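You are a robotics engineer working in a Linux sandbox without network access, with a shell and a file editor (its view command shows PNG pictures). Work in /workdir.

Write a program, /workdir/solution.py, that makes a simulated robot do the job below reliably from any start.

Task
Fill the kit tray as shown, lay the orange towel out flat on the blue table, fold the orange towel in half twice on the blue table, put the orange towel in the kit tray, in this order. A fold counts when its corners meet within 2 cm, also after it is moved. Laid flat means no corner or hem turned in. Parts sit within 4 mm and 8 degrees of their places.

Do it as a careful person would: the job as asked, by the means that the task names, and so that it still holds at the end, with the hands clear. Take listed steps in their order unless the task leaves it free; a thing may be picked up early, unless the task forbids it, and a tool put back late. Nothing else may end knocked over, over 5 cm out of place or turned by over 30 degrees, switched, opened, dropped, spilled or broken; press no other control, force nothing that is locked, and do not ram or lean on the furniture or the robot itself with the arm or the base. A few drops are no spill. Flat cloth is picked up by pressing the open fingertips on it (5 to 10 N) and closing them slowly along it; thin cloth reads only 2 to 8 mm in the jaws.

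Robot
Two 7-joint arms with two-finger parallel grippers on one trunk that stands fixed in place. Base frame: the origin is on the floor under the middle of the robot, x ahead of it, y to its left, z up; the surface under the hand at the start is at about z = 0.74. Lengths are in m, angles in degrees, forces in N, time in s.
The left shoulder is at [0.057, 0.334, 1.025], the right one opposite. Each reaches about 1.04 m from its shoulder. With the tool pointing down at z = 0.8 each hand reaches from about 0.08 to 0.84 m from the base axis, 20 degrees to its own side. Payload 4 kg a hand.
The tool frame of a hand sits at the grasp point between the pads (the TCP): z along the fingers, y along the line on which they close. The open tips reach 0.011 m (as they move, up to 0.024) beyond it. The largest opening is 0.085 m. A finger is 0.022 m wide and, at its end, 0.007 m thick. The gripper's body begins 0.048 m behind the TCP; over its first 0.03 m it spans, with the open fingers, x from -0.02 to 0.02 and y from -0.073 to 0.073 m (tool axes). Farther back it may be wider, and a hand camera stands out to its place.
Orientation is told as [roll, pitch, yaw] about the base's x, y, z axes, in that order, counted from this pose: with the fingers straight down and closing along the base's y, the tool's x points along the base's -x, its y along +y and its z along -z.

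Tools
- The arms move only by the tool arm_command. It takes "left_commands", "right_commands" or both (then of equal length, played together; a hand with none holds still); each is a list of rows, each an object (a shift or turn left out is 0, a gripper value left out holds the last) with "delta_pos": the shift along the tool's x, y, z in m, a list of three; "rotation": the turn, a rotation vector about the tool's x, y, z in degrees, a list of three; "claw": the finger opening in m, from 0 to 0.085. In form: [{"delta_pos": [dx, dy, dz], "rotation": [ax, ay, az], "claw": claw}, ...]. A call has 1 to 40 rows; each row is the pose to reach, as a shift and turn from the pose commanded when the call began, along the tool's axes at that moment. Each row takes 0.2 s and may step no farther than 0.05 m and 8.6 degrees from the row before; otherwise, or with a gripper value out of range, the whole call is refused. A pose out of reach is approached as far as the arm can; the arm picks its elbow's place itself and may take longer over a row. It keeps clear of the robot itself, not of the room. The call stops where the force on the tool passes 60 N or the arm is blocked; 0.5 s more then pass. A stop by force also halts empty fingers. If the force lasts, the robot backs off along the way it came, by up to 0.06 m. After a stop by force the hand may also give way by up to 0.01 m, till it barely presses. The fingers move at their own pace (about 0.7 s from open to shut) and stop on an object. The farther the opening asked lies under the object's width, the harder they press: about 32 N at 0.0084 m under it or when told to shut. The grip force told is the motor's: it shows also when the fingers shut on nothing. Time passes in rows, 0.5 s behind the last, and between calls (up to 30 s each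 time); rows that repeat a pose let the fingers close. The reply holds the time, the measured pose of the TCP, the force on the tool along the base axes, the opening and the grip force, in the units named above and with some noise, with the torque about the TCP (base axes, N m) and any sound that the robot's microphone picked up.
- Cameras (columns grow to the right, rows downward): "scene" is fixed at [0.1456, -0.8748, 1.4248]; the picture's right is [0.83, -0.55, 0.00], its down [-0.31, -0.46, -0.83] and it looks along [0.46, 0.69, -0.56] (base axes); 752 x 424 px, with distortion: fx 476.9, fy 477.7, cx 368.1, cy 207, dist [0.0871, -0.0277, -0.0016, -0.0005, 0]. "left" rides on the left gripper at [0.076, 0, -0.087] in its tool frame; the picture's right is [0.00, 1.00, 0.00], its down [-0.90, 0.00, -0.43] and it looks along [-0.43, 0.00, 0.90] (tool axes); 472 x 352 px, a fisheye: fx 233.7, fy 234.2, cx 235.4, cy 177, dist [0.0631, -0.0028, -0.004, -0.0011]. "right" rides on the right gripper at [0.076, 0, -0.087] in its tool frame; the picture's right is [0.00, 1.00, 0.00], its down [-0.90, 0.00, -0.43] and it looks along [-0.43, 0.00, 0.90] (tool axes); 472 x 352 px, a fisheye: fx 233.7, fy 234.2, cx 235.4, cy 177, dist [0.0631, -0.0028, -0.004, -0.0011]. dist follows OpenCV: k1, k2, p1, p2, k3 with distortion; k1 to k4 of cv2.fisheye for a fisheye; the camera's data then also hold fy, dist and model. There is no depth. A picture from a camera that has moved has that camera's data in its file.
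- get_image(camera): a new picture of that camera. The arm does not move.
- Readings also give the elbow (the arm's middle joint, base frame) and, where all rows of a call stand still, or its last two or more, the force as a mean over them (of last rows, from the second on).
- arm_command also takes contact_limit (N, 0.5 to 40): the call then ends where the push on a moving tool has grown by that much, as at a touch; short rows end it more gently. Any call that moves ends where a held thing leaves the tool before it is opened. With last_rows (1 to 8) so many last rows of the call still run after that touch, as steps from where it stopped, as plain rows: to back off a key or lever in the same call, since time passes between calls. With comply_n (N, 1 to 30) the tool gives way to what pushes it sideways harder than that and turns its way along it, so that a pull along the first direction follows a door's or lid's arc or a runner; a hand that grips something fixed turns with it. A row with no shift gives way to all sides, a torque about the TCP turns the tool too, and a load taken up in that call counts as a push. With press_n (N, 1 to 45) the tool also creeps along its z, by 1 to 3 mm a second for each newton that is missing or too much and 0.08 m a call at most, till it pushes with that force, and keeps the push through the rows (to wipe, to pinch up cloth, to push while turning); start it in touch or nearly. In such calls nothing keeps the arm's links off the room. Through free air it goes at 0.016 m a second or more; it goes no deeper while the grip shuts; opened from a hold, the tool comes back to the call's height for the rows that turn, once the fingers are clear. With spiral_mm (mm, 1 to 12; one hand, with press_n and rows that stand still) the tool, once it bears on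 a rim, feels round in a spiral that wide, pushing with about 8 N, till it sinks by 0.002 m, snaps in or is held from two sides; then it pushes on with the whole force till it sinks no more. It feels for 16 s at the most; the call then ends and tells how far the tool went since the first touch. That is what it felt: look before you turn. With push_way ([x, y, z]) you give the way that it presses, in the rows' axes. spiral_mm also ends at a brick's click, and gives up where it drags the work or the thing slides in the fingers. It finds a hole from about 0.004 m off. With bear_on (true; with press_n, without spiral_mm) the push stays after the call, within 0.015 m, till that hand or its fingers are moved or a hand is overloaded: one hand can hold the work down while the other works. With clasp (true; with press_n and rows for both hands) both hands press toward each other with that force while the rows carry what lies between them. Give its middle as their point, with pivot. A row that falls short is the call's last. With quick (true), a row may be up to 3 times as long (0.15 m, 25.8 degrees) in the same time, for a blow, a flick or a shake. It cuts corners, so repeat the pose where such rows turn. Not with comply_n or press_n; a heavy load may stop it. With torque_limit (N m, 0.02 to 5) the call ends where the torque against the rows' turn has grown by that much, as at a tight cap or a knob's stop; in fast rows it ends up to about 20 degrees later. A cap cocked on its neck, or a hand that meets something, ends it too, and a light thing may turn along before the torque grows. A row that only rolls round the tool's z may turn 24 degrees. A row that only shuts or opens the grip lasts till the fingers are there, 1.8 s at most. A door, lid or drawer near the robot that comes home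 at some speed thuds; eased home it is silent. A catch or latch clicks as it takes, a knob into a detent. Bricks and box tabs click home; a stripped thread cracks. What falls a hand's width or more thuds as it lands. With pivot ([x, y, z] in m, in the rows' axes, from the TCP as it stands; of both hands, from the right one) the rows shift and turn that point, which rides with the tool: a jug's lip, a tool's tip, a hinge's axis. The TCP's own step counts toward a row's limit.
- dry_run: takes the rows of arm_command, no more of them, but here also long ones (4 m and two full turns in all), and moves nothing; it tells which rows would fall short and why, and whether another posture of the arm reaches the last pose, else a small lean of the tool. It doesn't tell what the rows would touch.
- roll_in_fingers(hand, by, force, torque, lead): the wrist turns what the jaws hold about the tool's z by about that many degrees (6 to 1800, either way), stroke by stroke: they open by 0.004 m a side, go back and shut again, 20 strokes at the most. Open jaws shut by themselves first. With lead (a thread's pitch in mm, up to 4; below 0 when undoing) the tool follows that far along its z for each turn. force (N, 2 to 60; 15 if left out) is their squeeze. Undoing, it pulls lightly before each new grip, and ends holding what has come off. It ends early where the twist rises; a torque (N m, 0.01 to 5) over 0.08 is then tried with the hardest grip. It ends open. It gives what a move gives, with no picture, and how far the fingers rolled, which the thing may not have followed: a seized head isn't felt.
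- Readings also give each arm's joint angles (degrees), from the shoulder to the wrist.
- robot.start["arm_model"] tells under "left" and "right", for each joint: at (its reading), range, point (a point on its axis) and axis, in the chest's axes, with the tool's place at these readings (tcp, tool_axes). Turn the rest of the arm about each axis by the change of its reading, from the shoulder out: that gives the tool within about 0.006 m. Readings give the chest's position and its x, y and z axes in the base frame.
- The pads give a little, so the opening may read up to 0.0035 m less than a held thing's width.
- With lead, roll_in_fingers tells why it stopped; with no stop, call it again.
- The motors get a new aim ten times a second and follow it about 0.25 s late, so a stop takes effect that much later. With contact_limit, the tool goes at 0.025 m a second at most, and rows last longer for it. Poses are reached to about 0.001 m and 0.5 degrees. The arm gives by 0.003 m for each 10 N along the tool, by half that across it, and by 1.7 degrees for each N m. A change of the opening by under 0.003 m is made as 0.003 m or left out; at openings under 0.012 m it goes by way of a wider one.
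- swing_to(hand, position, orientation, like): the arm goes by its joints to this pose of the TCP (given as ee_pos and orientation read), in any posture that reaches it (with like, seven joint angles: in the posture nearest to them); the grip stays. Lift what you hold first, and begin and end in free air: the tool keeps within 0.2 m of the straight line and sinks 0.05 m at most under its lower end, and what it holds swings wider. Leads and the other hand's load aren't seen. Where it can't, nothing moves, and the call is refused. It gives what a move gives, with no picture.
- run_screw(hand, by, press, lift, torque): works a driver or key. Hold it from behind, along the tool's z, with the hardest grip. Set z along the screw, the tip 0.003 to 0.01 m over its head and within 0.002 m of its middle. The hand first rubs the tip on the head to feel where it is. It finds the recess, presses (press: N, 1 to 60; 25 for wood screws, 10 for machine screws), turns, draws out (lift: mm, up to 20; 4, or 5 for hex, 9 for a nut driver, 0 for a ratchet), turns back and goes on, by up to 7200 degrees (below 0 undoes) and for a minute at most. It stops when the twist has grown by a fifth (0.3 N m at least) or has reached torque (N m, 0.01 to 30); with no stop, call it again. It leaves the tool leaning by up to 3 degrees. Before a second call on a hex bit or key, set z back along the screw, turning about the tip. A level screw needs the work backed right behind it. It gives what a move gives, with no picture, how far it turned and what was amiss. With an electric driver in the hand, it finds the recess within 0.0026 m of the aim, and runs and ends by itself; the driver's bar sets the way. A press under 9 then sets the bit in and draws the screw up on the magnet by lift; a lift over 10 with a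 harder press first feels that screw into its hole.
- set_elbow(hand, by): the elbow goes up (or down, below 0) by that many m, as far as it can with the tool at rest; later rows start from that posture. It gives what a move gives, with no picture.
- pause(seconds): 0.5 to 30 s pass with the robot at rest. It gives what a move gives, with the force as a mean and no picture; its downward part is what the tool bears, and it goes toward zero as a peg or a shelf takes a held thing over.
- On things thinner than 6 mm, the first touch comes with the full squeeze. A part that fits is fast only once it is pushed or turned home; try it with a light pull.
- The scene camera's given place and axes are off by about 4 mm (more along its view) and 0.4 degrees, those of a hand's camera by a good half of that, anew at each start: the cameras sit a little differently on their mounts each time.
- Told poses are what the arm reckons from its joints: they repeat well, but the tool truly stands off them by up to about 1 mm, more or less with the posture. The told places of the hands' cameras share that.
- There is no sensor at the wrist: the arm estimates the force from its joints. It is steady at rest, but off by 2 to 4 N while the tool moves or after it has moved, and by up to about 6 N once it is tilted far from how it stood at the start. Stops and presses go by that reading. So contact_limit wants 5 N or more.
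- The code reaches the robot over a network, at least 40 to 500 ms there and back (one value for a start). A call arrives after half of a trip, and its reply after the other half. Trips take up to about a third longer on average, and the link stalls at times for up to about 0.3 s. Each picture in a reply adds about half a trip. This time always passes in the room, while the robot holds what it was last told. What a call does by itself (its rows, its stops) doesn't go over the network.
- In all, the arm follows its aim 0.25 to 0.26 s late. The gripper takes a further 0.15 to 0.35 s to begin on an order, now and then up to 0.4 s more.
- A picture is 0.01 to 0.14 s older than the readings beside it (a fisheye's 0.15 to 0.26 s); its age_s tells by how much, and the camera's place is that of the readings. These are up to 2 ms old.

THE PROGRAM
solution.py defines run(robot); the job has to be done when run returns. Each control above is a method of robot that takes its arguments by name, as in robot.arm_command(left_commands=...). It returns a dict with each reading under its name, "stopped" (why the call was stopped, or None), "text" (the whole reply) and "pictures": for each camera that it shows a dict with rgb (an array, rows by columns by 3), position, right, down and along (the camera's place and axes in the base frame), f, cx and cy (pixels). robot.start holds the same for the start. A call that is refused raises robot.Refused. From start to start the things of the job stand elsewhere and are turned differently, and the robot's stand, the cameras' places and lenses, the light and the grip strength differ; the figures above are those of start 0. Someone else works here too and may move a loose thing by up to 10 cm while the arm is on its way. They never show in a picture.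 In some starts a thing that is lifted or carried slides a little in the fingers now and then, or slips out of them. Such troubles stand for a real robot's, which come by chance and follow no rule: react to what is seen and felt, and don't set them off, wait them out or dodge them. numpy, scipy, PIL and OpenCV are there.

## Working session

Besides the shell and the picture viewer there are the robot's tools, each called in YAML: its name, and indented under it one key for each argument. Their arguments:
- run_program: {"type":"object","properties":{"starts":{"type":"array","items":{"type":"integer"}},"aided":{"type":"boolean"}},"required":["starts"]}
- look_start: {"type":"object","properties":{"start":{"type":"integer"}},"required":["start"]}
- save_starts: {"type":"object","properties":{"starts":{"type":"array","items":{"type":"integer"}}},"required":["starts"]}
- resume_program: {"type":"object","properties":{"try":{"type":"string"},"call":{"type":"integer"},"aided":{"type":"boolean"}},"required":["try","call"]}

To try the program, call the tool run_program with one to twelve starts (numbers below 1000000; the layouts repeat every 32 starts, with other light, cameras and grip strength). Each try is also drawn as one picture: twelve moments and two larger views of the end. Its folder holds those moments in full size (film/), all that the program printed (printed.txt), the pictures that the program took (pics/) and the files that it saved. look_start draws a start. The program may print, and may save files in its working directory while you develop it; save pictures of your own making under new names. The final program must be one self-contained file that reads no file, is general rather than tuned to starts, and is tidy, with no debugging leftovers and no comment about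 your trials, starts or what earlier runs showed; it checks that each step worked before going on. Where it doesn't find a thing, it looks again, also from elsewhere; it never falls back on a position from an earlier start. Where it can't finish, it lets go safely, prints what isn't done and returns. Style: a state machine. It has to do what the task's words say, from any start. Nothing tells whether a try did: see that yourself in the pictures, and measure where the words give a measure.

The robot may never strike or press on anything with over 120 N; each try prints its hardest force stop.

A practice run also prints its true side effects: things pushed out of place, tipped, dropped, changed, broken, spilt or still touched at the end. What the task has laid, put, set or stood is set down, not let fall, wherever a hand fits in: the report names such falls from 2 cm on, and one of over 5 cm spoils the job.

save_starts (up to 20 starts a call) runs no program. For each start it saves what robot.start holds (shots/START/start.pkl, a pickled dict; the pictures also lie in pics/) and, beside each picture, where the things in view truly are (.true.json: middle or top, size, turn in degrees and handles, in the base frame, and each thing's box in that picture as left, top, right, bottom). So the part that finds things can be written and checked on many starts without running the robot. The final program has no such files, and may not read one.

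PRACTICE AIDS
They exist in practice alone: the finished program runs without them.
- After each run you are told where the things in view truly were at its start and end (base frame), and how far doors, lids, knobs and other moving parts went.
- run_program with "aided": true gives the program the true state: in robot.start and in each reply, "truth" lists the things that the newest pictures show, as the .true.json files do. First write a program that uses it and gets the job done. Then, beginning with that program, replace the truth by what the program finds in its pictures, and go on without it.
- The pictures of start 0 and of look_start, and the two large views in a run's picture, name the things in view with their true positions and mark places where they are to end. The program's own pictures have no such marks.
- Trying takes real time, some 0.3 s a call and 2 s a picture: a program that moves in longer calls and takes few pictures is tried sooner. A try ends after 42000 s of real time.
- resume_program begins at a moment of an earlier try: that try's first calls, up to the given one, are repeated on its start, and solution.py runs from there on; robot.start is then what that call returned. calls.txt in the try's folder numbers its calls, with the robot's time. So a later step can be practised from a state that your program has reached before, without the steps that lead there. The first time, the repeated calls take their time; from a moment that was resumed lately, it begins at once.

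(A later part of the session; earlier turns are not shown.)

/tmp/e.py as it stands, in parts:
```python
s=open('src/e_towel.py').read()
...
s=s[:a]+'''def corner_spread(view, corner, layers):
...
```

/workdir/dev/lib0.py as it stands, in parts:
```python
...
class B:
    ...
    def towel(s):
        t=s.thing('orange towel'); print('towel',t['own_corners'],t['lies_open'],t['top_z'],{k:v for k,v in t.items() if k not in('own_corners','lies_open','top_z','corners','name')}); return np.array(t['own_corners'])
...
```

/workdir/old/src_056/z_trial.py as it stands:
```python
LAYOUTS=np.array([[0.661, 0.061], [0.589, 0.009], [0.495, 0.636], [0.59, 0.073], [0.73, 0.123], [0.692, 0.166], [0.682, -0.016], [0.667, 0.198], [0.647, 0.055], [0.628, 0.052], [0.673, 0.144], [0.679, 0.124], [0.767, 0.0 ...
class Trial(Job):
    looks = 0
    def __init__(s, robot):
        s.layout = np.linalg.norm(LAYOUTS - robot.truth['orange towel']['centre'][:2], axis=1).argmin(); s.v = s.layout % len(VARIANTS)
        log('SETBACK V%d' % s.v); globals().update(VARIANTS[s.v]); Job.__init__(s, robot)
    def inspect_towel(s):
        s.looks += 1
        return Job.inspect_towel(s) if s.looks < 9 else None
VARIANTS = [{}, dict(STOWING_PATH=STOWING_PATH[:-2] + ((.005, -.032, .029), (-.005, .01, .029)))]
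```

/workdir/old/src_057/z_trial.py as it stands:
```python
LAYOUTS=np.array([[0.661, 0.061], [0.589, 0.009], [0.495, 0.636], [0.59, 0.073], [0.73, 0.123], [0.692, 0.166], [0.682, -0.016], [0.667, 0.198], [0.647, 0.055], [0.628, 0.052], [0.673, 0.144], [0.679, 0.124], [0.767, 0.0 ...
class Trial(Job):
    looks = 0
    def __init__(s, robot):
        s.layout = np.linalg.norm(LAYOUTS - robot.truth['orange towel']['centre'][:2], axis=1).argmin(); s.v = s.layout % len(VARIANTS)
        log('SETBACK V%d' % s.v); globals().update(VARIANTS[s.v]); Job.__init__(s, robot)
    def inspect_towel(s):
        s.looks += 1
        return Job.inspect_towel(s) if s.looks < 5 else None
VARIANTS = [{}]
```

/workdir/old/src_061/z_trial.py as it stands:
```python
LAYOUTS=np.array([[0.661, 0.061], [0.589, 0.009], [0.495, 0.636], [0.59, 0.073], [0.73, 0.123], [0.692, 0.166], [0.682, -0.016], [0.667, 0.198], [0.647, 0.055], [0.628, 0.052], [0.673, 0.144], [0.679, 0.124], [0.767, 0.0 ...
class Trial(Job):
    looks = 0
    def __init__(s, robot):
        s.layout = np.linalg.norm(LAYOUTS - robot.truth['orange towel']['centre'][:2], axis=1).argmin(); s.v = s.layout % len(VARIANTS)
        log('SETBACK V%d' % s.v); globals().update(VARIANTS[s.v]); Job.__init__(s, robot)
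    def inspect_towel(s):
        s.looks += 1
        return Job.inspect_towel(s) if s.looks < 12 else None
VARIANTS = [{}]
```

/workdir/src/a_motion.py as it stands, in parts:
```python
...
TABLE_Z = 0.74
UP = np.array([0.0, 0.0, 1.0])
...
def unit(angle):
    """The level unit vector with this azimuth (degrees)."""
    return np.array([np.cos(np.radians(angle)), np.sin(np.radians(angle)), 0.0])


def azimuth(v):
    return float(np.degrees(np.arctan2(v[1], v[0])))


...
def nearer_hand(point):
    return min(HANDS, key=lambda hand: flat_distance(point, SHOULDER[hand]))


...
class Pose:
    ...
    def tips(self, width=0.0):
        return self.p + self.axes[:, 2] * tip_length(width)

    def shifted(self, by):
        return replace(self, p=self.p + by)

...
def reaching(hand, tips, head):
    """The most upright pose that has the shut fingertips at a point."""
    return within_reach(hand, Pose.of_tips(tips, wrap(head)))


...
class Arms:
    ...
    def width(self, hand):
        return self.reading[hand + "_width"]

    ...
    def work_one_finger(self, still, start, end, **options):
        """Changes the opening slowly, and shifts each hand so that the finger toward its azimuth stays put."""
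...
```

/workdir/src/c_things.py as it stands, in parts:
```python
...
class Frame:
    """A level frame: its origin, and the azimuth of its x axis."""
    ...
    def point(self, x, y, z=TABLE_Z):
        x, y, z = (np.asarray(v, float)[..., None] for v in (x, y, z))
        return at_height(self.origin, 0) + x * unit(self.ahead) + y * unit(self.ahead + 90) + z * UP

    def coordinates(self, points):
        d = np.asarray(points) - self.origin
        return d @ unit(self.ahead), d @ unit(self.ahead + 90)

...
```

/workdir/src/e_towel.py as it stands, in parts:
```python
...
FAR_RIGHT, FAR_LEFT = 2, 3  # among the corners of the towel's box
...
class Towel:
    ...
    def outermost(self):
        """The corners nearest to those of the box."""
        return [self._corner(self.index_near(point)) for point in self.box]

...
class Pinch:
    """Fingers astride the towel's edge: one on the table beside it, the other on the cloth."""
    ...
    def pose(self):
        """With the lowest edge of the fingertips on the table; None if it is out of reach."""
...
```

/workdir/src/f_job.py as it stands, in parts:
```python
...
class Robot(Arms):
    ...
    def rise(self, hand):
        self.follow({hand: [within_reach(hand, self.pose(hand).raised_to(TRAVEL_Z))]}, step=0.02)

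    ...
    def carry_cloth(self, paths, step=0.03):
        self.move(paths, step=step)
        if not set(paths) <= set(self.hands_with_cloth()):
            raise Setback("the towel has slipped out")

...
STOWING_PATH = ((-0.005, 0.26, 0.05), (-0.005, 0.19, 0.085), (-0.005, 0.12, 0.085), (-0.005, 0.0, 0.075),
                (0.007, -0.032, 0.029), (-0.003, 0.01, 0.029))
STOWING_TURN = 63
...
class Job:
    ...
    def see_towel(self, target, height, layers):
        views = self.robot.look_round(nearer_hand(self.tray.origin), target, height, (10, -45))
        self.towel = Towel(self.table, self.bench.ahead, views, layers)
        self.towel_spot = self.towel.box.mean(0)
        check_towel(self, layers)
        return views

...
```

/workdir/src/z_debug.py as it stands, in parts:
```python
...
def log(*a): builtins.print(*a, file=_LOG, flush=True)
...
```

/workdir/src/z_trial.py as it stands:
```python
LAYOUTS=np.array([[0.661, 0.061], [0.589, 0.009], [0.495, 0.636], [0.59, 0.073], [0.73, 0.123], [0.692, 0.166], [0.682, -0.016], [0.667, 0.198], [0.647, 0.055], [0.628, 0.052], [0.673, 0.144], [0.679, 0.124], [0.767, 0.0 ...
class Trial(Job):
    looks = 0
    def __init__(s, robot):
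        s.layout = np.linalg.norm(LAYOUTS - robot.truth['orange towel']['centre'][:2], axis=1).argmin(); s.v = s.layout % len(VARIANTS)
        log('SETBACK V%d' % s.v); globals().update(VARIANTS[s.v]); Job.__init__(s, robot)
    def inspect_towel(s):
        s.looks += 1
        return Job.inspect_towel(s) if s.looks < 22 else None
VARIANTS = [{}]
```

```bash
cd /workdir && for s in 176 179 170 180; do echo == $s; awk '/STATE stow_towel/{f=1} f' runs/077_start$s/log.txt | cut -c1-190 | head -24; grep TOWEL4 runs/077_start$s/log.txt; done
```

```text
== 176
STATE stow_towel
   #350 833.7 r [0.631, -0.4889, 0.9392] [-0.1, 11.8, 165.2] F [0.0, 1.6, -0.8] w 0.0848 0.1 q [-18, 35, -3, 79, 2, 54, 0]  
   #351 834.7 r [0.631, -0.4885, 0.9396] [0.0, 11.9, 165.2] F [0.2, 1.5, -0.7] w 0.0848 0.0 q [-18, 35, -3, 79, 2, 54, 0]  
   #352 pic right
TRAY share 0.61 [-0.3 -0.1] -0.1
   #353 838.9 r [0.615, -0.1591, 0.7829] [-8.0, -0.2, -140.4] F [-0.3, 1.1, 1.7] w 0.0848 0.0 q [4, 56, -18, 70, 9, 59, 19]  
   #354 841.3 r [0.6126, -0.1584, 0.7623] [-8.1, 0.1, -140.0] F [-0.5, 1.7, 1.6] w 0.082 0.7 q [4, 58, -18, 71, 10, 56, 20] {'contact_limit': 12} 
   #355 842.9 r [0.6135, -0.1582, 0.7575] [-7.9, 0.2, -140.1] F [-2.0, -0.1, 9.8] w 0.0836 4.7 q [4, 58, -18, 72, 10, 55, 20] {'press_n': 12} 
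   #356 848.7 r [0.5911, -0.1284, 0.7731] [-7.9, 0.4, -140.2] F [2.1, -1.4, 11.9] w 0.0112 29.6 q [7, 55, -18, 75, 9, 54, 16] {'press_n': 12} 
GRIP [0.0112]
   #357 855.8 r [0.633, -0.4691, 0.7875] [-0.2, -0.2, -115.0] F [1.1, -0.7, 1.6] w 0.0108 28.3 q [-24, 55, -20, 72, 20, 57, 65]  
   #358 860.8 r [0.6643, -0.4844, 0.7867] [-0.2, -0.3, -115.1] F [-1.8, 1.4, 0.6] w 0.0824 0.1 q [-23, 59, -20, 63, 20, 62, 68]  
   #359 862.9 r [0.6643, -0.484, 0.9106] [-0.1, -0.3, -115.1] F [-1.7, 1.0, -2.0] w 0.0824 0.1 q [-23, 51, -21, 54, 17, 77, 70]  
STATE check_stowed
   #360 866.5 r [0.552, -0.4502, 0.9188] [-0.1, 12.0, 177.8] F [0.6, 0.4, 0.2] w 0.0852 0.1 q [-23, 27, -10, 98, 3, 43, 10]  
   #361 867.5 r [0.552, -0.45, 0.919] [-0.1, 12.0, 177.9] F [0.6, 0.4, 0.2] w 0.0852 0.0 q [-23, 27, -10, 98, 3, 43, 10]  
   #362 pic right
   #363 870.6 r [0.577, -0.404, 0.919] [-0.1, 12.0, 122.9] F [-1.2, -1.5, -0.6] w 0.0852 0.0 q [5, 31, 12, 91, 4, 51, -55]  
   #364 871.6 r [0.5771, -0.4039, 0.9187] [-0.1, 12.0, 122.9] F [-0.9, -1.3, -0.4] w 0.0852 0.1 q [5, 31, 12, 91, 4, 51, -55]  
   #365 pic right
TABLE 0.4279999999999999 -1.061552154416138e-16 -1.4210854715202004e-14 7.050148115912578e-18
TOWEL5 area 0.26 size 192 181 (-1 -12) (-2 -7) (-17 8) MAX 25 z [24 10  7  7]
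TRAY share 0.44 [-0.7 -0.7] -0.4
   #366 875.7 r [0.6439, -0.5156, 0.859] [0.3, 11.9, 162.9] F [-0.1, 1.3, -0.3] w 0.0852 0.0 q [-20, 43, -3, 80, 4, 45, -2]  
TOWEL4 area 0.25 size 180 176 (3 -12) (4 -11) (7 -6) MAX 12 z [20 13  8  3]
== 179
STATE stow_towel
   #408 1067.6 r [0.5657, -0.3111, 0.9381] [0.0, 12.0, -177.2] F [-1.3, 1.3, -1.1] w 0.0853 0.0 q [13, 25, 16, 98, -10, 47, 10]  
   #409 1068.7 r [0.5659, -0.3111, 0.9384] [0.1, 12.0, -177.2] F [-1.2, 1.3, -1.0] w 0.0853 0.1 q [13, 25, 16, 98, -10, 47, 10]  
   #410 pic right
TRAY share 0.57 [-0.5  1.4] 0.5
   #411 1072.8 r [0.6077, -0.0815, 0.7849] [-8.3, 0.2, -129.1] F [-0.1, 0.5, 0.3] w 0.0825 0.1 q [21, 57, 0, 64, -9, 63, 35]  
   #412 1074.7 r [0.6065, -0.0829, 0.7618] [-7.9, 0.1, -128.8] F [-0.5, 1.7, 0.8] w 0.0825 0.9 q [21, 59, 0, 65, -8, 60, 35] {'contact_limit': 12} 
   #413 1076.4 r [0.6075, -0.0829, 0.757] [-7.6, 0.2, -128.7] F [-0.5, -0.9, 11.6] w 0.0836 5.8 q [21, 59, 0, 66, -8, 59, 35] {'press_n': 12} 
   #414 1082.1 r [0.5792, -0.058, 0.7734] [-7.8, 0.1, -129.0] F [2.1, -1.9, 11.7] w 0.0092 43.8 q [24, 56, 0, 70, -8, 58, 32] {'press_n': 12} 
GRIP [0.0092]
   #415 1088.9 r [0.5708, -0.3682, 0.7867] [-0.2, -0.2, -116.7] F [-0.9, 1.5, 1.0] w 0.0088 43.3 q [-4, 45, 0, 92, 0, 44, 67]  
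   #416 1093.8 r [0.6018, -0.3831, 0.7854] [-0.3, -0.1, -116.2] F [-0.2, 0.9, 0.2] w 0.082 0.0 q [-6, 48, -1, 84, 1, 48, 69]  
   #417 1096.1 r [0.6018, -0.3827, 0.9111] [-0.3, -0.1, -116.2] F [-0.4, 1.8, -0.4] w 0.082 0.0 q [-6, 38, 0, 77, 0, 65, 70]  
STATE check_stowed
   #418 1099.6 r [0.488, -0.3522, 0.9184] [0.3, 12.0, -171.3] F [-0.7, 1.9, -1.2] w 0.0853 0.0 q [4, 18, 11, 113, -10, 38, 22]  
   #419 1100.7 r [0.4878, -0.3522, 0.9184] [0.3, 12.0, -171.3] F [-0.8, 1.8, -1.3] w 0.0853 0.1 q [4, 18, 11, 113, -10, 38, 22]  
   #420 pic right
   #421 1104.3 r [0.5044, -0.3031, 0.919] [-0.2, 11.9, 133.9] F [0.9, 0.9, -1.3] w 0.0853 0.0 q [32, 24, 30, 107, -4, 45, -48]  
   #422 1105.4 r [0.5043, -0.3032, 0.9191] [-0.2, 11.9, 133.9] F [0.8, 0.9, -1.3] w 0.0853 0.1 q [32, 24, 30, 107, -4, 45, -48]  
   #423 pic right
TABLE 0.368 0.0 0.0 0.09779542788567554
TOWEL5 area 0.26 size 188 181 (-3 -11) (-3 -10) (-30 -4) MAX 31 z [29 13  7  7]
TRAY share 0.44 [-0.3  1.6] 0.0
   #424 1109.7 r [0.5809, -0.4098, 0.8594] [0.1, 11.8, 171.6] F [-1.6, 1.6, -0.7] w 0.0853 0.1 q [-1, 34, 11, 99, -11, 36, 10]  
TOWEL4 area 0.25 size 179 180 (-5 -18) (-1 -19) (-4 -21) MAX 21 z [28 18  8  3]
== 170
STATE stow_towel
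   #392 869.8 r [0.5664, -0.4391, 0.9399] [0.0, 12.0, 168.5] F [-0.9, -0.2, 0.4] w 0.0847 0.0 q [-15, 26, -4, 95, 2, 47, -1]  
   #393 870.7 r [0.5665, -0.4387, 0.9399] [0.0, 12.0, 168.5] F [-1.0, -0.1, 0.5] w 0.0847 0.0 q [-15, 26, -4, 95, 2, 47, -1]  
   #394 pic right
TRAY share 0.58 [-0.7  0.2] -0.1
   #395 875.2 r [0.5805, -0.0786, 0.7829] [-8.0, -0.2, -133.6] F [0.4, 1.7, 0.2] w 0.0847 0.0 q [12, 56, -20, 71, 11, 58, 17]  
   #396 876.9 r [0.5812, -0.0781, 0.7618] [-8.0, -0.1, -133.6] F [0.5, 1.2, 1.2] w 0.0847 0.1 q [12, 58, -19, 72, 11, 56, 17] {'contact_limit': 12} 
   #397 878.4 r [0.5815, -0.0777, 0.7571] [-7.9, 0.0, -133.6] F [-2.8, -3.0, 9.5] w 0.0829 4.2 q [12, 58, -19, 72, 11, 55, 16] {'press_n': 12} 
   #398 883.9 r [0.5557, -0.051, 0.7727] [-8.1, 0.7, -133.7] F [2.4, -1.4, 10.9] w 0.0112 39.4 q [15, 55, -20, 76, 10, 54, 13] {'press_n': 12} 
GRIP [0.0112]
   #399 891.0 r [0.5701, -0.4128, 0.7883] [-0.1, -0.6, -116.8] F [0.1, -1.8, 0.9] w 0.0109 37.3 q [-20, 47, -19, 90, 20, 47, 56]  
   #400 895.7 r [0.6007, -0.428, 0.7885] [0.0, -0.5, -116.7] F [-1.8, 0.9, -0.7] w 0.0829 0.1 q [-21, 50, -20, 82, 20, 51, 59]  
   #401 897.8 r [0.601, -0.4281, 0.9095] [0.1, -0.4, -116.7] F [-0.3, 1.0, -2.5] w 0.0829 0.1 q [-22, 41, -22, 75, 16, 67, 62]  
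STATE check_stowed
   #402 901.3 r [0.4872, -0.3969, 0.92] [0.1, 11.8, -177.3] F [-0.1, -0.3, 0.2] w 0.0829 0.0 q [-19, 18, -11, 112, 2, 38, 11]  
   #403 902.2 r [0.4875, -0.397, 0.9198] [0.1, 11.7, -177.2] F [0.1, -0.4, 0.3] w 0.0829 0.1 q [-20, 19, -11, 112, 2, 39, 11]  
   #404 pic right
   #405 905.2 r [0.509, -0.3498, 0.919] [0.0, 12.2, 127.9] F [-1.6, -0.8, 0.7] w 0.0829 0.1 q [11, 22, 9, 105, 9, 46, -61]  
   #406 906.1 r [0.5087, -0.3502, 0.9192] [0.0, 12.3, 127.9] F [-0.9, -0.5, 0.2] w 0.0829 0.1 q [11, 22, 9, 105, 9, 46, -61]  
   #407 pic right
TABLE 0.37838728419262657 -0.0013002999456791424 -0.1968919380719143 0.04646447093825415
TOWEL5 area 0.24 size 187 176 (1 -12) (0 -8) (-9 2) MAX 17 z [25 11  7  7]
TRAY share 0.44 [-0.8  0.2] -0.0
   #408 910.0 r [0.5894, -0.4596, 0.8579] [-0.4, 11.9, 166.5] F [0.2, 0.8, 1.4] w 0.0829 0.1 q [-19, 36, -7, 95, 6, 37, -4]  
TOWEL4 area 0.24 size 177 171 (1 -13) (4 -14) (5 -9) MAX 15 z [21 14  8  3]
== 180
STATE stow_towel
   #341 845.1 r [0.6183, -0.4858, 0.9383] [-0.3, 12.1, 165.0] F [1.5, -2.3, -2.5] w 0.0851 0.1 q [-17, 33, -2, 82, 1, 52, 0]  
   #342 846.2 r [0.6183, -0.4858, 0.938] [-0.3, 12.1, 165.0] F [1.5, -2.3, -2.4] w 0.0851 0.1 q [-17, 33, -2, 82, 1, 52, 0]  
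   #343 pic right
TRAY share 0.60 [-0.5 -2.1] -0.4
   #344 851.3 r [0.6486, -0.1296, 0.7832] [-7.8, -0.1, -132.3] F [1.0, -1.2, -0.2] w 0.0823 0.0 q [8, 62, -18, 57, 10, 67, 26]  
   #345 853.2 r [0.6492, -0.1302, 0.7623] [-8.3, 0.0, -132.3] F [0.0, -2.0, -1.7] w 0.0823 0.4 q [8, 64, -18, 57, 10, 65, 26] {'contact_limit': 12} 
   #346 854.9 r [0.6497, -0.1298, 0.757] [-8.0, 0.1, -132.5] F [-2.3, -6.0, 10.5] w 0.0843 5.7 q [8, 64, -18, 57, 10, 64, 26] {'press_n': 12} 
   #347 860.7 r [0.6234, -0.1031, 0.7729] [-7.8, 0.9, -132.4] F [4.5, -3.1, 12.3] w 0.0109 33.4 q [10, 60, -18, 64, 10, 61, 23] {'press_n': 12} 
GRIP [0.0109]
   #348 868.0 r [0.6221, -0.4649, 0.7865] [-0.4, -0.7, -117.2] F [1.3, -1.6, 0.1] w 0.0104 31.9 q [-23, 54, -18, 75, 18, 55, 64]  
   #349 872.9 r [0.653, -0.4804, 0.7847] [-0.5, -0.6, -117.4] F [-0.9, -0.5, -0.1] w 0.082 0.0 q [-22, 58, -18, 66, 18, 60, 66]  
   #350 875.2 r [0.6533, -0.4807, 0.9104] [-0.4, -0.6, -117.4] F [-0.6, -1.3, -2.7] w 0.082 0.0 q [-22, 50, -20, 57, 16, 76, 68]  
STATE check_stowed
   #351 879.0 r [0.539, -0.4439, 0.9202] [0.0, 12.0, 178.5] F [-1.8, -2.5, -2.8] w 0.0851 0.2 q [-21, 25, -7, 101, 1, 42, 12]  
   #352 880.2 r [0.5391, -0.4438, 0.9199] [0.0, 12.0, 178.5] F [-1.8, -2.6, -2.9] w 0.0851 0.1 q [-21, 25, -7, 101, 1, 42, 12]  
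   #353 pic right
   #354 884.5 r [0.5638, -0.3989, 0.9194] [0.1, 12.0, 123.6] F [-2.1, -1.9, -0.6] w 0.0851 0.0 q [6, 29, 13, 94, 4, 50, -55]  
   #355 885.7 r [0.5639, -0.3988, 0.9195] [0.1, 12.0, 123.6] F [-2.1, -1.9, -0.6] w 0.0851 0.1 q [6, 29, 13, 94, 4, 50, -55]  
   #356 pic right
TABLE 0.4270441005086425 0.0028187729406510403 0.37818447150958434 1.9712936245474936e-17
TOWEL5 area 0.26 size 190 181 (-1 -11) (-0 -9) (-3 7) MAX 18 z [25 12  7  7]
TRAY share 0.44 [-0.8 -2.6] -0.4
   #357 890.1 r [0.6267, -0.5068, 0.859] [0.2, 11.8, 162.9] F [-1.0, -2.8, -2.1] w 0.0851 0.0 q [-19, 41, -3, 85, 3, 43, -2]  
TOWEL4 area 0.25 size 181 175 (2 -13) (2 -11) (6 -9) MAX 13 z [21 14  8  3]
```

```bash
cd /workdir && python3 dev/dg.py "073_*"; python3 dev/dg.py "077_*"; cat dev/dg.py
```

```text
073_start159 !V0
 0: 0.32 t75 5.6N g43/29 >40/23
 1: 0.96 t10 [338 331 336 336] g40/32
   T2 358 175 L (5 -16) R (-1 -4) s1.0 s11.0 g124 | T4 175 173 (5 -12) (4 -14) (5 -10) MAX 15 s16.2 g108
   T5 188 176 (8 -9) (5 -9) (3 7) MAX 17 s16.6
073_start160 !V0
 0: 0.35 t76 4.0N,10.0F g40/29 >40/25
 1: 0.96 t9 [341 330 341 342] g40/29
   T2 358 176 L (-2 -14) R (3 6) s5.0 s9.1 g130 | T4 180 183 (-1 -8) (5 -10) (0 -17) MAX 17 s19.0 g119
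   T5 181 184 (1 -10) (10 -3) (5 -10) MAX 11 s19.2
073_start161 !V0 !the applicator block has moved
 0: 0.34 t78 5.4N,9.4F g60/27 >60/24
 1: 0.96 t10 [339 331 339 340] g60/27
   T2 358 175 L (3 -20) R (-3 -3) s1.4 s14.1 g77 | T4 174 173 (4 -11) (3 -10) (6 -8) MAX 12 s12.0 g124
   T5 186 178 (2 -8) (3 -6) (1 7) MAX 15 s10.0
073_start163 !V0
 0: 0.34 t75 4.4N,9.0F,10.9F g43/29 >43/29
 1: 0.99 t10 [341 338 343 344] g41/29
   T2 364 176 L (5 -16) R (-3 -3) s1.4 s12.0 g125 | T4 180 175 ROUGH (9 -13) (12 -11) (14 -7) MAX 16 shake_ g61 trail_
 2: 0.29 t44 3.4N,6.0N,9.1F g87/49 g0 !the fingers missed a layer of the towel
 3: 0.29 t44 4.0N,7.3N,9.2F g41/55 >32/52
 4: 0.51 t20 2.3N,5.1F,6.0N g49/49 >43/43
 5: 0.51 t20 4.5F,7.4F,9.2F g43/29 >43/29
 6: 0.48 t27  g43 trail_
 7: 0.40 t40 7.7N,8.3N,9.2F g35/23 !a move ended early (stopped in row 12 (right hand):  trail_
 8: 0.31 t38 9.9F g35/35 >32/35
 9: 0.80 t22 1.2N,2.6N,5.8F g32/32 >29/29
 10: 0.98 t14 [341 337 345 344] g32/29
   T2 358 176 L (-0 -8) R (-3 2) s2.0 s6.1 g99 | T4 185 179 (-3 -15) (-2 -16) (1 -19) MAX 19 s17.0 g113
   T5 189 184 (-3 -14) (-3 -14) (-2 -8) MAX 14 s16.0
073_start164 !V0
 0: 0.34 t76 3.4N,8.3F,10.2F g60/29 >56/23
 1: 0.95 t30 [334 314 343 342] 1.4N,1.6N,3.2F g29/40 >29/40
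 2: 0.99 t9 [345 343 341 338] g40/32
   T2 356 178 L (-3 -9) R (1 -3) s0.0 s7.1 g108 | T4 183 177 (-4 -20) (-1 -15) (-3 -12) MAX 20 s20.0 g96
   T5 195 184 (-1 -15) (-2 -9) (-6 4) MAX 19 s17.0
073_start165 !V0 !a move ended early (stopped in row 32 (right hand): 
 0: 0.34 t73 3.8N,8.5F,10.2F g53/28 >47/25
 1: 0.97 t13 [345 339 339 342] g43/28
   T2 360 177 L (4 -11) R (1 2) s1.0 s9.1 g105 | T4 181 177 (1 -13) (0 -14) (-1 -16) MAX 16 s17.3 g127
   T5 185 180 (1 -15) (-3 -16) (-7 -13) MAX 16 s17.0
073_start166 !V0 !the wax pot has moved
 0: 0.35 t76 3.6N,8.6N,8.7F g39/28 >39/23
 1: 0.96 t12 [341 332 339 344] g39/28
   T2 362 176 L (2 -15) R (-1 -1) s1.4 s10.0 g108 | T4 180 176 (4 -12) (0 -13) (3 -12) MAX 13 s16.3 g124
   T5 183 182 (2 -14) (-1 -13) (-2 -5) MAX 15 s18.0
073_start167 !V0 !a move ended early (stopped in row 15 (left hand): t !a move ended early (stopped in row 16 (right hand): 
 0: 0.35 t75 3.3N,9.3F g44/29 >44/29
 1: 0.97 t13 [344 334 341 342] g44/32
   T2 360 176 L (-1 -13) R (-2 -1) s0.0 s9.1 g112 | T4 181 180 (1 -13) (1 -11) (3 -11) MAX 13 s14.0 g123
   T5 191 184 (-3 -10) (-3 -7) (-4 2) MAX 12 s13.0
073_start168 !V0 !the wax pot does not go into its pocket !the wax pot is not in sight
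 0: 0.34 t76 5.0N,10.9F g40/29 >40/25
 1: 0.97 t13 [342 332 339 344] g68/29
   T2 359 178 L (6 -17) R (-1 -1) s1.0 s13.0 g84 | T4 177 178 (6 -8) (2 -12) (3 -10) MAX 12 s15.2 g108
   T5 190 183 (7 -6) (2 -7) (-2 5) MAX 14 s15.8
073_start169 !V0 !the applicator block does not go into its pocket !a move ended early (stopped in row 10 (right hand): 
 0: 0.34 t78 4.1N,9.0F,9.7F g45/24 >45/24
 1: 0.95 t19 [338 321 341 344] 1.7N,1.8N,3.2F g40/29 >40/29
 2: 0.99 t9 [343 340 341 344] g40/29
   T2 362 177 L (-2 -17) R (-1 -3) s0.0 s11.0 g83 | T4 181 177 (2 -12) (-1 -13) (-0 -10) MAX 13 s13.0 g120
   T5 191 185 (-0 -9) (-3 -9) (-3 4) MAX 13 s12.0
073_start834 !V0 draw_t draw_t put_tr put_tr put_tr
 0: 0.33 t75 6.1F,7.2N
 1: 0.39 t52 6.5N
 2: 0.51 t46 4.4N,4.5N,6.0N g32/50 >29/47
 3: 0.98 t9 [339 337 337 342] g32/47
   T2 364 174 L (3 -16) R (-7 -4) s4.5 s14.0 g83 | T4 181 176 (1 -9) (-1 -11) (3 -3) MAX 11 s12.0 | T4 181 175 (2 -11) (-2 -12) (2 -5) MAX 12 s12.0 g112
   T5 190 182 (-2 -14) (-13 -17) (-16 -0) MAX 22 s13.0
073_start866 !V0 draw_t !the wax pot has moved put_tr put_tr
 0: 0.34 t75 5.9F,7.1N,8.6N
 1: 0.42 t51 1.2N,6.7N,6.8N g43/0 !the fingers missed a layer of the towel
 2: 0.46 t52 1.5N,4.7F,6.5N g43/33 >40/26
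 3: 0.98 t9 [344 332 340 342] g43/33
   T2 361 180 L (7 -15) R (-2 -3) s1.4 s13.0 g89 | T4 184 177 (4 -13) (-0 -8) (2 -5) MAX 13 s15.5 | T4 184 177 (2 -14) (-2 -10) (1 -6) MAX 14 s15.3 g125
   T5 194 185 (7 -4) (4 -7) (2 4) MAX 11 s14.4

077_start170 !V0 nudge_ !no hand gets at the wax pot nudge_ !no hand gets at the wax pot nudge_ !no hand gets at the wax pot nudge_ !no hand gets at the wax pot
 0: 0.33 t75 6.8N g63/32 g73 >46/24
 1: 0.96 t10 [341 336 338 338] g32/28
   T2 357 173 L (3 -13) R (-1 -5) s2.0 s10.2 g101 | T4 177 171 (1 -13) (4 -14) (5 -9) MAX 15 s14.3 g112
   T5 187 176 (1 -12) (0 -8) (-9 2) MAX 17 s14.0
077_start171 !V0
 0: 0.35 t77 4.7N,9.3F,9.7F g43/28 >43/28
 1: 0.98 t10 [341 336 339 342] g40/31
   T2 359 178 L (3 -14) R (-2 -2) s1.0 s12.0 g109 | T4 178 180 (2 -12) (2 -14) (3 -11) MAX 14 s13.0 g115
   T5 185 183 (-0 -12) (0 -13) (-1 -4) MAX 13 s16.3
077_start172 !V0
 0: 0.34 t74 4.0N,9.8F,10.9F g64/28 g72 >40/24
 1: 0.98 t12 [345 337 340 344] g36/32
   T2 363 177 L (5 -16) R (-1 -5) s1.0 s14.6 g116 | T4 181 177 (3 -12) (3 -15) (5 -11) MAX 15 s15.0 g116
   T5 193 183 (1 -12) (2 -11) (-4 -0) MAX 13 s17.5
077_start173 !V0
 0: 0.32 t80 5.1N,10.9F g76/28 g76 >40/28
 1: 0.97 t9 [339 338 339 340] g68/28
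   T2 356 177 L (-9 -21) R (-3 4) s3.6 s23.3 undo_f g32/64 >28/36
 2: 0.96 t7 [339 333 335 335] g36/80
   T2 358 177 L (5 -14) R (-10 -4) s7.1 s13.0 g88 | T4 177 182 (4 -6) (-9 -17) (1 -13) MAX 19 s18.4 g708 !the towel has slipped out | T4 178 182 (4 -6) (-8 -18) (-4 -11) MAX 20 s7.1 g112
   T5 181 189 (5 4) (-9 -12) (-2 -2) MAX 21 s38.5 shake_ g40 trail_
 3: 0.41 t45 6.3N,7.7N,8.0F g60/36 >32/36
 4: 0.61 t39 5.8N,6.4N,7.3N g68/44 g0 !the fingers missed a layer of the towel
 5: 0.62 t39 5.7N,6.0N,6.7N g40/60 >40/72
 6: 0.46 t37 7.3F,8.8F,9.1F g68/60 g76 >72/60
 7: 0.81 t24 [278 338 259 281] 1.5N,6.4N,7.2F g32/32 >28/28
 8: 0.95 t15 [337 331 339 338] g28/32
   T2 356 174 L (2 -12) R (2 -0) s1.0 s11.0 g132 | T4 176 180 (-1 -10) (-6 -19) (-8 -20) MAX 21 s19.0 g120
   T5 180 182 (-2 -10) (-6 -14) (-5 -9) MAX 15 s15.0
077_start174 !V0 nudge_ !no hand gets at the wax pot
 0: 0.34 t77 5.3N,9.4F,9.8F g48/28 >48/28
 1: 0.97 t11 [341 335 342 340] g45/31
   T2 358 176 L (2 -13) R (-1 0) s1.0 s10.0 g137 | T4 177 175 (2 -14) (1 -15) (1 -14) MAX 15 s15.0 g148
   T5 180 179 (0 -14) (-0 -13) (-1 -5) MAX 14 s17.0
077_start175 !V0 !the applicator block has moved
 0: 0.35 t75 3.9N,9.8F,9.9F g43/29 >43/23
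 1: 0.97 t13 [341 332 341 344] g43/32
   T2 359 176 L (-4 -15) R (-2 2) s1.0 s12.4 g137 | T4 181 180 (-5 -13) (-3 -13) (-1 -14) MAX 14 s14.0 g140
   T5 188 183 (-2 -15) (-3 -12) (-2 -5) MAX 15 s18.0
077_start176 !V0 !the rain repellent bottle does not go into its pocke
 0: 0.34 t76 5.9N,10.3F g44/40 >40/40
 1: 0.97 t9 [343 331 337 342] g40/40
   T2 360 177 L (4 -17) R (-3 -4) s2.2 s13.3 g132 | T4 180 176 (3 -12) (4 -11) (7 -6) MAX 12 s12.4 g112
   T5 192 181 (-1 -12) (-2 -7) (-17 8) MAX 25 s14.0
077_start177 !V0
 0: 0.34 t75 5.3N g71/28 g41 >41/24
 1: 0.98 t11 [343 339 337 344] g43/28
   T2 360 176 L (-1 -14) R (-2 -2) s2.0 s12.0 g99 | T4 178 181 (-2 -10) (-5 -15) (-3 -13) MAX 16 s14.0 g112
   T5 187 183 (-2 -9) (-5 -9) (-8 -2) MAX 10 s12.0
077_start178 !V0
 0: 0.34 t80 4.1N,10.0F g40/29 >40/24
 1: 0.96 t11 [339 332 341 342] g44/33
   T2 360 178 L (5 -16) R (-3 -3) s2.0 s13.0 g117 | T4 177 176 (3 -10) (-1 -14) (2 -12) MAX 14 s16.5 g123
   T5 188 181 (4 -8) (0 -10) (-2 3) MAX 13 s14.9
077_start179 !V0 !the wax pot has moved
 0: 0.35 t75 3.1N,8.7F,9.0F g41/28 >28/28
 1: 0.86 t20 [313 330 300 350] 2.9N,3.7N,4.1N g28/28 >24/28
 2: 0.91 t19 [324 337 305 349] 2.3N,3.7N,4.6F g28/28 >28/24
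 3: 0.92 t13 [323 338 317 348] 4.4F,7.4F,7.6F g28/28 >24/24
 4: 0.95 t13 [339 342 333 326] 1.1N,3.8F,4.6F g28/36 >24/32
 5: 0.98 t10 [339 339 340 342] g28/36
   T2 361 176 L (2 -7) R (3 2) s1.0 s6.0 g97 | T4 179 180 (-5 -18) (-1 -19) (-4 -21) MAX 21 s19.0 g92
   T5 188 181 (-3 -11) (-3 -10) (-30 -4) MAX 31 s13.0
077_start180 !V0 !a move ended early (stopped in row 23 (right hand): 
 0: 0.34 t73 3.0N,8.9F,10.5F g45/28 >39/25
 1: 0.96 t12 [339 331 341 340] g64/28
   T2 357 176 L (2 -17) R (-3 -2) s1.4 s14.0 g84 | T4 181 175 (2 -13) (2 -11) (6 -9) MAX 13 s13.2 g109
   T5 190 181 (-1 -11) (-0 -9) (-3 7) MAX 18 s14.0
077_start181 !V0 !the rain repellent bottle does not go into its pocke
 0: 0.34 t74 3.9N,9.8F,10.0F g38/28 >38/24
 1: 0.97 t13 [341 332 342 342] g59/28
   T2 358 175 L (-1 -14) R (0 0) s0.0 s12.0 g109 | T4 181 177 (0 -14) (-2 -13) (-2 -13) MAX 14 s15.0 g112
   T5 188 183 (-3 -8) (-1 -4) (-5 4) MAX 12 s12.0
# dg.py pattern -> compact digest of the towel stages
import sys,glob,re
for d in sorted(glob.glob('runs/'+sys.argv[1])):
    out='\n'+d[5:]; n=0
    for l in open(d+'/log.txt'):
        l=l.strip(); w=l.split()
        if l.startswith('TOWEL1'): out+='\n %d: %s'%(n,w[2])+(' t'+w[9] if len(w)>9 else ''); n+=1; a=float(w[2])
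        elif l.startswith('FLAT?') and a>.8: out+=' '+re.sub(r'\s+',' ',l[6:].split(']')[0])+']'
        elif l.startswith('GRIP'): out+=' g'+'/'.join('%.0f'%(1e4*x) for x in eval(l[5:]))
        elif l.startswith('HEM'): out+=' '+','.join('%.1f%s'%(x,'FN'[y]) for x,y in eval(l[4:]))
        elif l.startswith('GAP'): out+=' >%.0f/%.0f'%(1e4*float(w[2]),1e4*float(w[3]))
        elif l.startswith('SETBACK'): out+=' !'+l[8:60]
        elif re.match('STATE (trail|undo|nudge|shake|draw|put_tray)',l): out+=' '+w[1][:6]
        elif re.match('TOWEL[245]',l): out+=('\n   ' if l[5]!='4' else ' | ')+'T'+l[5]+' '+re.sub(r' z \[.*| top.*','',' '.join(w[4:]))
        elif l.startswith('SPREAD'): out+=' s'+w[1]
        elif re.match('SEEN|DONE|NOT|Traceback',l): out+=' '+l[:60]
    print(out,end='')
print()
```

```bash
cd /workdir && cat > dev/stowvar.py <<'EOF'
    def lc(s, tag):
        r = s.robot.robot; r.get_image(camera='scene'); c = np.array(r.truth['orange towel']['own_corners'])[s.order][::-1][[0, 3, 2, 1]]
        p = s.robot.pose('right'); F = Frame(p.tips(s.robot.width('right')), p.head)
        log('LC', tag, ' '.join('(%.0f %.0f %.0f)' % (*(1e3 * np.array(F.coordinates(q))), 1e3 * (q[2] - .74)) for q in c), 'w%.1f z%.0f' % (1e3 * s.robot.width('right'), 1e3 * (F.origin[2] - .74)))
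EOF
python3 dev/res.py 077_start176 349 check_second_fold "$(cat dev/stowvar.py)
    def stow_towel(self):
        robot, hand = self.robot, nearer_hand(self.tray.origin)
        box, bed = self.towel.box, Frame(self.tray.bed_middle, self.tray.ahead)
        packet = Frame(box.mean(0), azimuth(box[0] - box[1]) - 90)
        pinch = Pinch(hand, self.towel.outermost[FAR_RIGHT].point, packet.ahead + 135, packet.ahead + 45, opening=0.082, gap=0.004, slope=8)
        robot.pinch([pinch], press=12, least_width=0.008); self.lc('pinched')
        tips, head = robot.pose(hand).tips(), bed.ahead + STOWING_TURN
        x, y = packet.coordinates(tips); log('LC', x, y, packet.ahead, bed.ahead, bed.coordinates(packet.origin))
        room = pinch.opening / 2 * unit(head - 90)
        path = [reaching(hand, bed.point(x + out, y + left, TABLE_Z + height) + room, head).shifted(-room) for out, left, height in STOWING_PATH]
        for i, p in enumerate([reaching(hand, tips + 0.02 * UP, pinch.head), *path]):
            robot.carry_cloth({hand: [p]}, step=0.018); self.lc(i)
        for a, b in ((.012, .035), (.035, .06), (.06, .082)):
            robot.work_one_finger({hand: head + 90}, a, b); self.lc('open')
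        robot.rise(hand)
        return self.check_stowed
"
```

```text
(no output)
```

resume_program:
  try: "077_start176"
  call: 349
  aided: true

```text
start 176: the program ran to its end; ended at 897 s after 43 calls; force stops 0; side effects: none; picture: runs/078_start176/film.png
truly, at the start (base frame, m): gloss bottle middle [0.517, 0.497, 0.798], turned -119.0 degrees; rain repellent bottle middle [0.601, 0.395, 0.783], turned -161.0 degrees; scent vial middle [0.721, 0.452, 0.773], turned -92.0 degrees; wax pot middle [0.7, 0.385, 0.764], turned -12.0 degrees; applicator block middle [0.495, 0.307, 0.766], turned 150.0 degrees; orange towel middle [0.719, 0.194, 0.76], its own corners [[0.757, 0.282, 0.744], [0.819, 0.148, 0.746], [0.757, 0.075, 0.743], [0.593, 0.315, 0.743]], 35% lying open; blue table top [0.794, -0.01, 0.74], turned -90.0 degrees; kit tray top [0.595, -0.345, 0.744], turned -90.0 degrees
truly, at the end (base frame, m): gloss bottle middle [0.762, -0.349, 0.806], turned -176.0 degrees; rain repellent bottle middle [0.765, -0.397, 0.791], turned -123.0 degrees; scent vial middle [0.766, -0.438, 0.781], turned 96.0 degrees; wax pot middle [0.768, -0.489, 0.772], turned -137.0 degrees; applicator block middle [0.769, -0.545, 0.774], turned 92.0 degrees; orange towel middle [0.617, -0.44, 0.758], its own corners [[0.696, -0.514, 0.766], [0.683, -0.501, 0.747], [0.697, -0.528, 0.747], [0.696, -0.529, 0.753]], 26% lying open; blue table top [0.794, -0.01, 0.74], turned -90.0 degrees; kit tray top [0.609, -0.452, 0.744], turned -88.0 degrees; wheel nut middle [0.54, -0.95, 0.755], turned -90.0 degrees; wheel nut middle [0.635, -0.94, 0.755], turned -90.0 degrees; folded t-shirt middle [0.665, 0.978, 0.769], turned -89.0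 degrees; folded t-shirt middle [0.661, 0.968, 0.749], turned -91.0 degrees
Done: the tray is filled, and the towel lies folded in it.
```

```bash
cd /workdir && d=$(ls -dt runs/* | head -1); echo $d; grep -E "^(LC|TOWEL|GRIP|SETB|Trace)" $d/log.txt; ls $d/pics
```

```text
runs/078_start176
TOWEL4 area 0.25 size 180 176 (3 -12) (4 -11) (7 -6) MAX 12 z [20 13  8  3]
GRIP [0.0104]
LC pinched (10 -11 59) (1 -6 21) (2 -5 15) (5 -5 6) w10.4 z9
LC 0.032020982793080674 -0.02939112811126469 -5.166137831166083 2.0 (np.float64(-0.03538339979924352), np.float64(0.3599424974909916))
LC 0 (12 -4 69) (2 -3 31) (2 -2 25) (5 -4 16) w10.4 z18
LC 1 (11 -3 101) (3 -2 62) (4 -2 56) (6 -3 47) w10.0 z50
LC 2 (10 -4 135) (2 -4 96) (3 -3 90) (6 -4 81) w10.0 z84
LC 3 (10 -4 137) (3 -4 98) (4 -4 93) (5 -5 83) w10.0 z85
LC 4 (10 -4 126) (2 -5 87) (3 -4 81) (6 -5 72) w10.0 z74
LC 5 (10 -4 81) (3 -4 42) (3 -4 36) (6 -5 27) w10.0 z29
LC 6 (10 -5 80) (2 -4 41) (3 -3 36) (6 -5 27) w10.0 z29
LC open (-2 12 84) (-2 -15 49) (5 -14 43) (3 -23 25) w35.2 z30
LC open (-9 -10 70) (-9 -28 51) (-6 -28 46) (-8 -30 7) w60.4 z34
LC open (-15 -36 26) (-29 -43 13) (-28 -43 7) (-9 -19 7) w82.0 z41
TOWEL5 area 0.26 size 193 179 (-1 -15) (0 -14) (-12 14) MAX 31 z [26 13  7  7]
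398_right.json
398_right.png
400_scene.json
400_scene.png
403_right.json
403_right.png
406_right.json
406_right.png
411_scene.json
411_scene.png
413_scene.json
413_scene.png
415_scene.json
415_scene.png
417_scene.json
417_scene.png
419_scene.json
419_scene.png
421_scene.json
421_scene.png
423_scene.json
423_scene.png
425_scene.json
425_scene.png
427_scene.json
427_scene.png
429_scene.json
429_scene.png
431_scene.json
431_scene.png
435_right.json
435_right.png
438_right.json
438_right.png
```

```bash
cd /workdir && cat >> dev/stowvar.py <<'EOF'
    def check_second_fold(s):
        s.see_towel(s.towel_spot, 0.28, layers=4); return s.stow_towel
    def check_stowed(s):
        s.see_towel(s.tray.bed_middle, 0.28, layers=5); log('LC top', s.robot.robot.truth['orange towel']['top_z'])
    def stow_towel(self):
        robot, hand = self.robot, nearer_hand(self.tray.origin)
        box, bed = self.towel.box, Frame(self.tray.bed_middle, self.tray.ahead)
        packet = Frame(box.mean(0), azimuth(box[0] - box[1]) - 90)
        pinch = Pinch(hand, self.towel.outermost[FAR_RIGHT].point, packet.ahead + 135, packet.ahead + 45, opening=OPENING, gap=GAP, slope=SLOPE)
        robot.pinch([pinch], press=PRESS, least_width=0.008); self.lc('pinched')
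        tips, head = robot.pose(hand).tips(), bed.ahead + STOWING_TURN
        x, y = packet.coordinates(tips)
        room = pinch.opening / 2 * unit(head - 90)
        path = [reaching(hand, bed.point(x + out, y + left, TABLE_Z + height) + room, head).shifted(-room) for out, left, height in STOWING_PATH]
        robot.carry_cloth({hand: [reaching(hand, tips + 0.02 * UP, pinch.head), *path]}, step=0.018)
        RELEASE(self, robot, hand, head)
        robot.rise(hand)
        return self.check_stowed
OPENING, GAP, SLOPE, PRESS = .082, .004, 8, 12
def RELEASE(s, robot, hand, head):
    for a, b in ((.012, .035), (.035, .06), (.06, .082)):
        robot.work_one_finger({hand: head + 90}, a, b); s.lc('open')
EOF
cat > dev/sv.sh <<'EOF'
python3 dev/res.py $1 $2 check_second_fold "$(cat dev/stowvar.py)
$3"
EOF
cat > dev/last.sh <<'EOF'
d=$(ls -dt runs/* | head -1); echo $d; grep -E "^(LC|TOWEL5|GRIP|SETB|Trace|[A-Za-z]*Error)" $d/log.txt; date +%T
EOF
sh dev/sv.sh 077_start176 349 "STOWING_PATH = STOWING_PATH + ((-0.003, 0.012, 0.05),)"
```

```text
(no output)
```

resume_program:
  try: "077_start176"
  call: 349
  aided: true

```text
start 176: the program ran to its end; ended at 882 s after 27 calls; force stops 0; side effects: none; picture: runs/079_start176/film.png
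truly, at the start (base frame, m): gloss bottle middle [0.517, 0.497, 0.798], turned -119.0 degrees; rain repellent bottle middle [0.601, 0.395, 0.783], turned -161.0 degrees; scent vial middle [0.721, 0.452, 0.773], turned -92.0 degrees; wax pot middle [0.7, 0.385, 0.764], turned -12.0 degrees; applicator block middle [0.495, 0.307, 0.766], turned 150.0 degrees; orange towel middle [0.719, 0.194, 0.76], its own corners [[0.757, 0.282, 0.744], [0.819, 0.148, 0.746], [0.757, 0.075, 0.743], [0.593, 0.315, 0.743]], 35% lying open; blue table top [0.794, -0.01, 0.74], turned -90.0 degrees; kit tray top [0.595, -0.345, 0.744], turned -90.0 degrees
truly, at the end (base frame, m): gloss bottle middle [0.762, -0.349, 0.806], turned -176.0 degrees; rain repellent bottle middle [0.765, -0.397, 0.791], turned -123.0 degrees; scent vial middle [0.766, -0.438, 0.781], turned 96.0 degrees; wax pot middle [0.768, -0.489, 0.772], turned -137.0 degrees; applicator block middle [0.769, -0.545, 0.774], turned 92.0 degrees; orange towel middle [0.605, -0.446, 0.757], its own corners [[0.695, -0.502, 0.764], [0.692, -0.5, 0.747], [0.699, -0.516, 0.747], [0.699, -0.516, 0.753]], 26% lying open; blue table top [0.794, -0.01, 0.74], turned -90.0 degrees; kit tray top [0.609, -0.452, 0.744], turned -88.0 degrees; kit tray middle [0.644, -0.45, 0.756], turned -88.0 degrees; leaflet middle [0.993, -0.308, 0.873], turned -101.0 degrees; folded t-shirt middle [0.665, 0.978, 0.769], turned -89.0 degrees; folded t-shirt middle [0.661, 0.968, 0.749], turned -91.0 degrees
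```

```bash
cd /workdir && sh dev/last.sh
```

```text
runs/079_start176
GRIP [0.012]
LC pinched (14 -10 56) (2 -6 21) (2 -5 15) (4 -5 8) w12.0 z9
LC open (1 14 79) (1 -14 58) (4 -14 51) (-4 -53 7) w34.8 z44
LC open (-2 -20 64) (-11 -27 64) (-5 -28 53) (-4 -41 7) w60.4 z48
LC open (-4 -35 24) (-15 -44 13) (-15 -44 7) (-3 -31 7) w82.8 z55
TOWEL5 area 0.26 size 188 181 (1 -15) (1 -15) (-3 3) MAX 17 z [24 13  7  7]
LC top 0.777
07:44:41
```

```bash
cd /workdir && sh dev/sv.sh 077_start176 349 "STOWING_PATH = STOWING_PATH + ((-0.003, 0.012, 0.05),)
def RELEASE(s, robot, hand, head): robot.work_one_finger({hand: head + 90}, 0.012, .082)"
```

```text
(no output)
```

resume_program:
  try: "077_start176"
  call: 349
  aided: true

```text
start 176: the program ran to its end; ended at 878 s after 22 calls; force stops 0; side effects: none; picture: runs/080_start176/film.png
truly, at the start (base frame, m): gloss bottle middle [0.517, 0.497, 0.798], turned -119.0 degrees; rain repellent bottle middle [0.601, 0.395, 0.783], turned -161.0 degrees; scent vial middle [0.721, 0.452, 0.773], turned -92.0 degrees; wax pot middle [0.7, 0.385, 0.764], turned -12.0 degrees; applicator block middle [0.495, 0.307, 0.766], turned 150.0 degrees; orange towel middle [0.719, 0.194, 0.76], its own corners [[0.757, 0.282, 0.744], [0.819, 0.148, 0.746], [0.757, 0.075, 0.743], [0.593, 0.315, 0.743]], 35% lying open; blue table top [0.794, -0.01, 0.74], turned -90.0 degrees; kit tray top [0.595, -0.345, 0.744], turned -90.0 degrees
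truly, at the end (base frame, m): gloss bottle middle [0.762, -0.349, 0.806], turned -176.0 degrees; rain repellent bottle middle [0.765, -0.397, 0.791], turned -123.0 degrees; scent vial middle [0.766, -0.438, 0.781], turned 96.0 degrees; wax pot middle [0.768, -0.489, 0.772], turned -137.0 degrees; applicator block middle [0.769, -0.545, 0.774], turned 92.0 degrees; orange towel middle [0.607, -0.445, 0.755], its own corners [[0.694, -0.508, 0.764], [0.695, -0.5, 0.747], [0.698, -0.52, 0.747], [0.698, -0.521, 0.753]], 26% lying open; blue table top [0.794, -0.01, 0.74], turned -90.0 degrees; kit tray top [0.609, -0.452, 0.744], turned -88.0 degrees; kit tray middle [0.644, -0.45, 0.756], turned -88.0 degrees; leaflet middle [0.993, -0.308, 0.873], turned -101.0 degrees; folded t-shirt middle [0.665, 0.978, 0.769], turned -89.0 degrees; folded t-shirt middle [0.661, 0.968, 0.749], turned -91.0 degrees
```

```bash
cd /workdir && sh dev/last.sh; sh dev/sv.sh 077_start176 349 "STOWING_PATH = ((-0.005, 0.26, 0.055), (-0.005, 0.19, 0.1), (-0.005, 0.12, 0.1), (-0.005, 0.0, 0.08), (0.007, -0.032, 0.029), (-0.003, 0.01, 0.029), (-0.003, 0.012, 0.05),)
def RELEASE(s, robot, hand, head): robot.work_one_finger({hand: head + 90}, 0.012, .082)"
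```

```text
runs/080_start176
GRIP [0.0116]
LC pinched (15 -6 59) (1 -6 21) (2 -6 15) (5 -4 10) w11.6 z9
TOWEL5 area 0.27 size 189 182 (3 -13) (3 -12) (2 8) MAX 21 z [24 13  7  7]
LC top 0.773
07:48:14
```

resume_program:
  try: "077_start176"
  call: 349
  aided: true

```text
start 176: the program ran to its end; ended at 878 s after 22 calls; force stops 0; side effects: none; picture: runs/081_start176/film.png
truly, at the start (base frame, m): gloss bottle middle [0.517, 0.497, 0.798], turned -119.0 degrees; rain repellent bottle middle [0.601, 0.395, 0.783], turned -161.0 degrees; scent vial middle [0.721, 0.452, 0.773], turned -92.0 degrees; wax pot middle [0.7, 0.385, 0.764], turned -12.0 degrees; applicator block middle [0.495, 0.307, 0.766], turned 150.0 degrees; orange towel middle [0.719, 0.194, 0.76], its own corners [[0.757, 0.282, 0.744], [0.819, 0.148, 0.746], [0.757, 0.075, 0.743], [0.593, 0.315, 0.743]], 35% lying open; blue table top [0.794, -0.01, 0.74], turned -90.0 degrees; kit tray top [0.595, -0.345, 0.744], turned -90.0 degrees
truly, at the end (base frame, m): gloss bottle middle [0.762, -0.349, 0.806], turned -176.0 degrees; rain repellent bottle middle [0.765, -0.397, 0.791], turned -123.0 degrees; scent vial middle [0.766, -0.438, 0.781], turned 96.0 degrees; wax pot middle [0.768, -0.489, 0.772], turned -137.0 degrees; applicator block middle [0.769, -0.545, 0.774], turned 92.0 degrees; orange towel middle [0.611, -0.446, 0.755], its own corners [[0.698, -0.507, 0.765], [0.702, -0.5, 0.747], [0.701, -0.52, 0.747], [0.7, -0.521, 0.753]], 27% lying open; blue table top [0.794, -0.01, 0.74], turned -90.0 degrees; kit tray top [0.609, -0.452, 0.744], turned -88.0 degrees; kit tray middle [0.644, -0.45, 0.756], turned -88.0 degrees; leaflet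 middle [0.993, -0.308, 0.873], turned -101.0 degrees; folded t-shirt middle [0.665, 0.978, 0.769], turned -89.0 degrees; folded t-shirt middle [0.661, 0.968, 0.749], turned -91.0 degrees
```

```bash
cd /workdir && sh dev/last.sh; sh dev/sv.sh 077_start179 407 "STOWING_PATH = STOWING_PATH + ((-0.003, 0.012, 0.05),)"
```

```text
runs/081_start176
GRIP [0.012]
LC pinched (14 -10 57) (1 -6 21) (2 -5 15) (4 -4 9) w12.0 z9
TOWEL5 area 0.26 size 187 181 (0 -14) (1 -13) (5 6) MAX 21 z [25 13  7  7]
LC top 0.773
07:51:15
```

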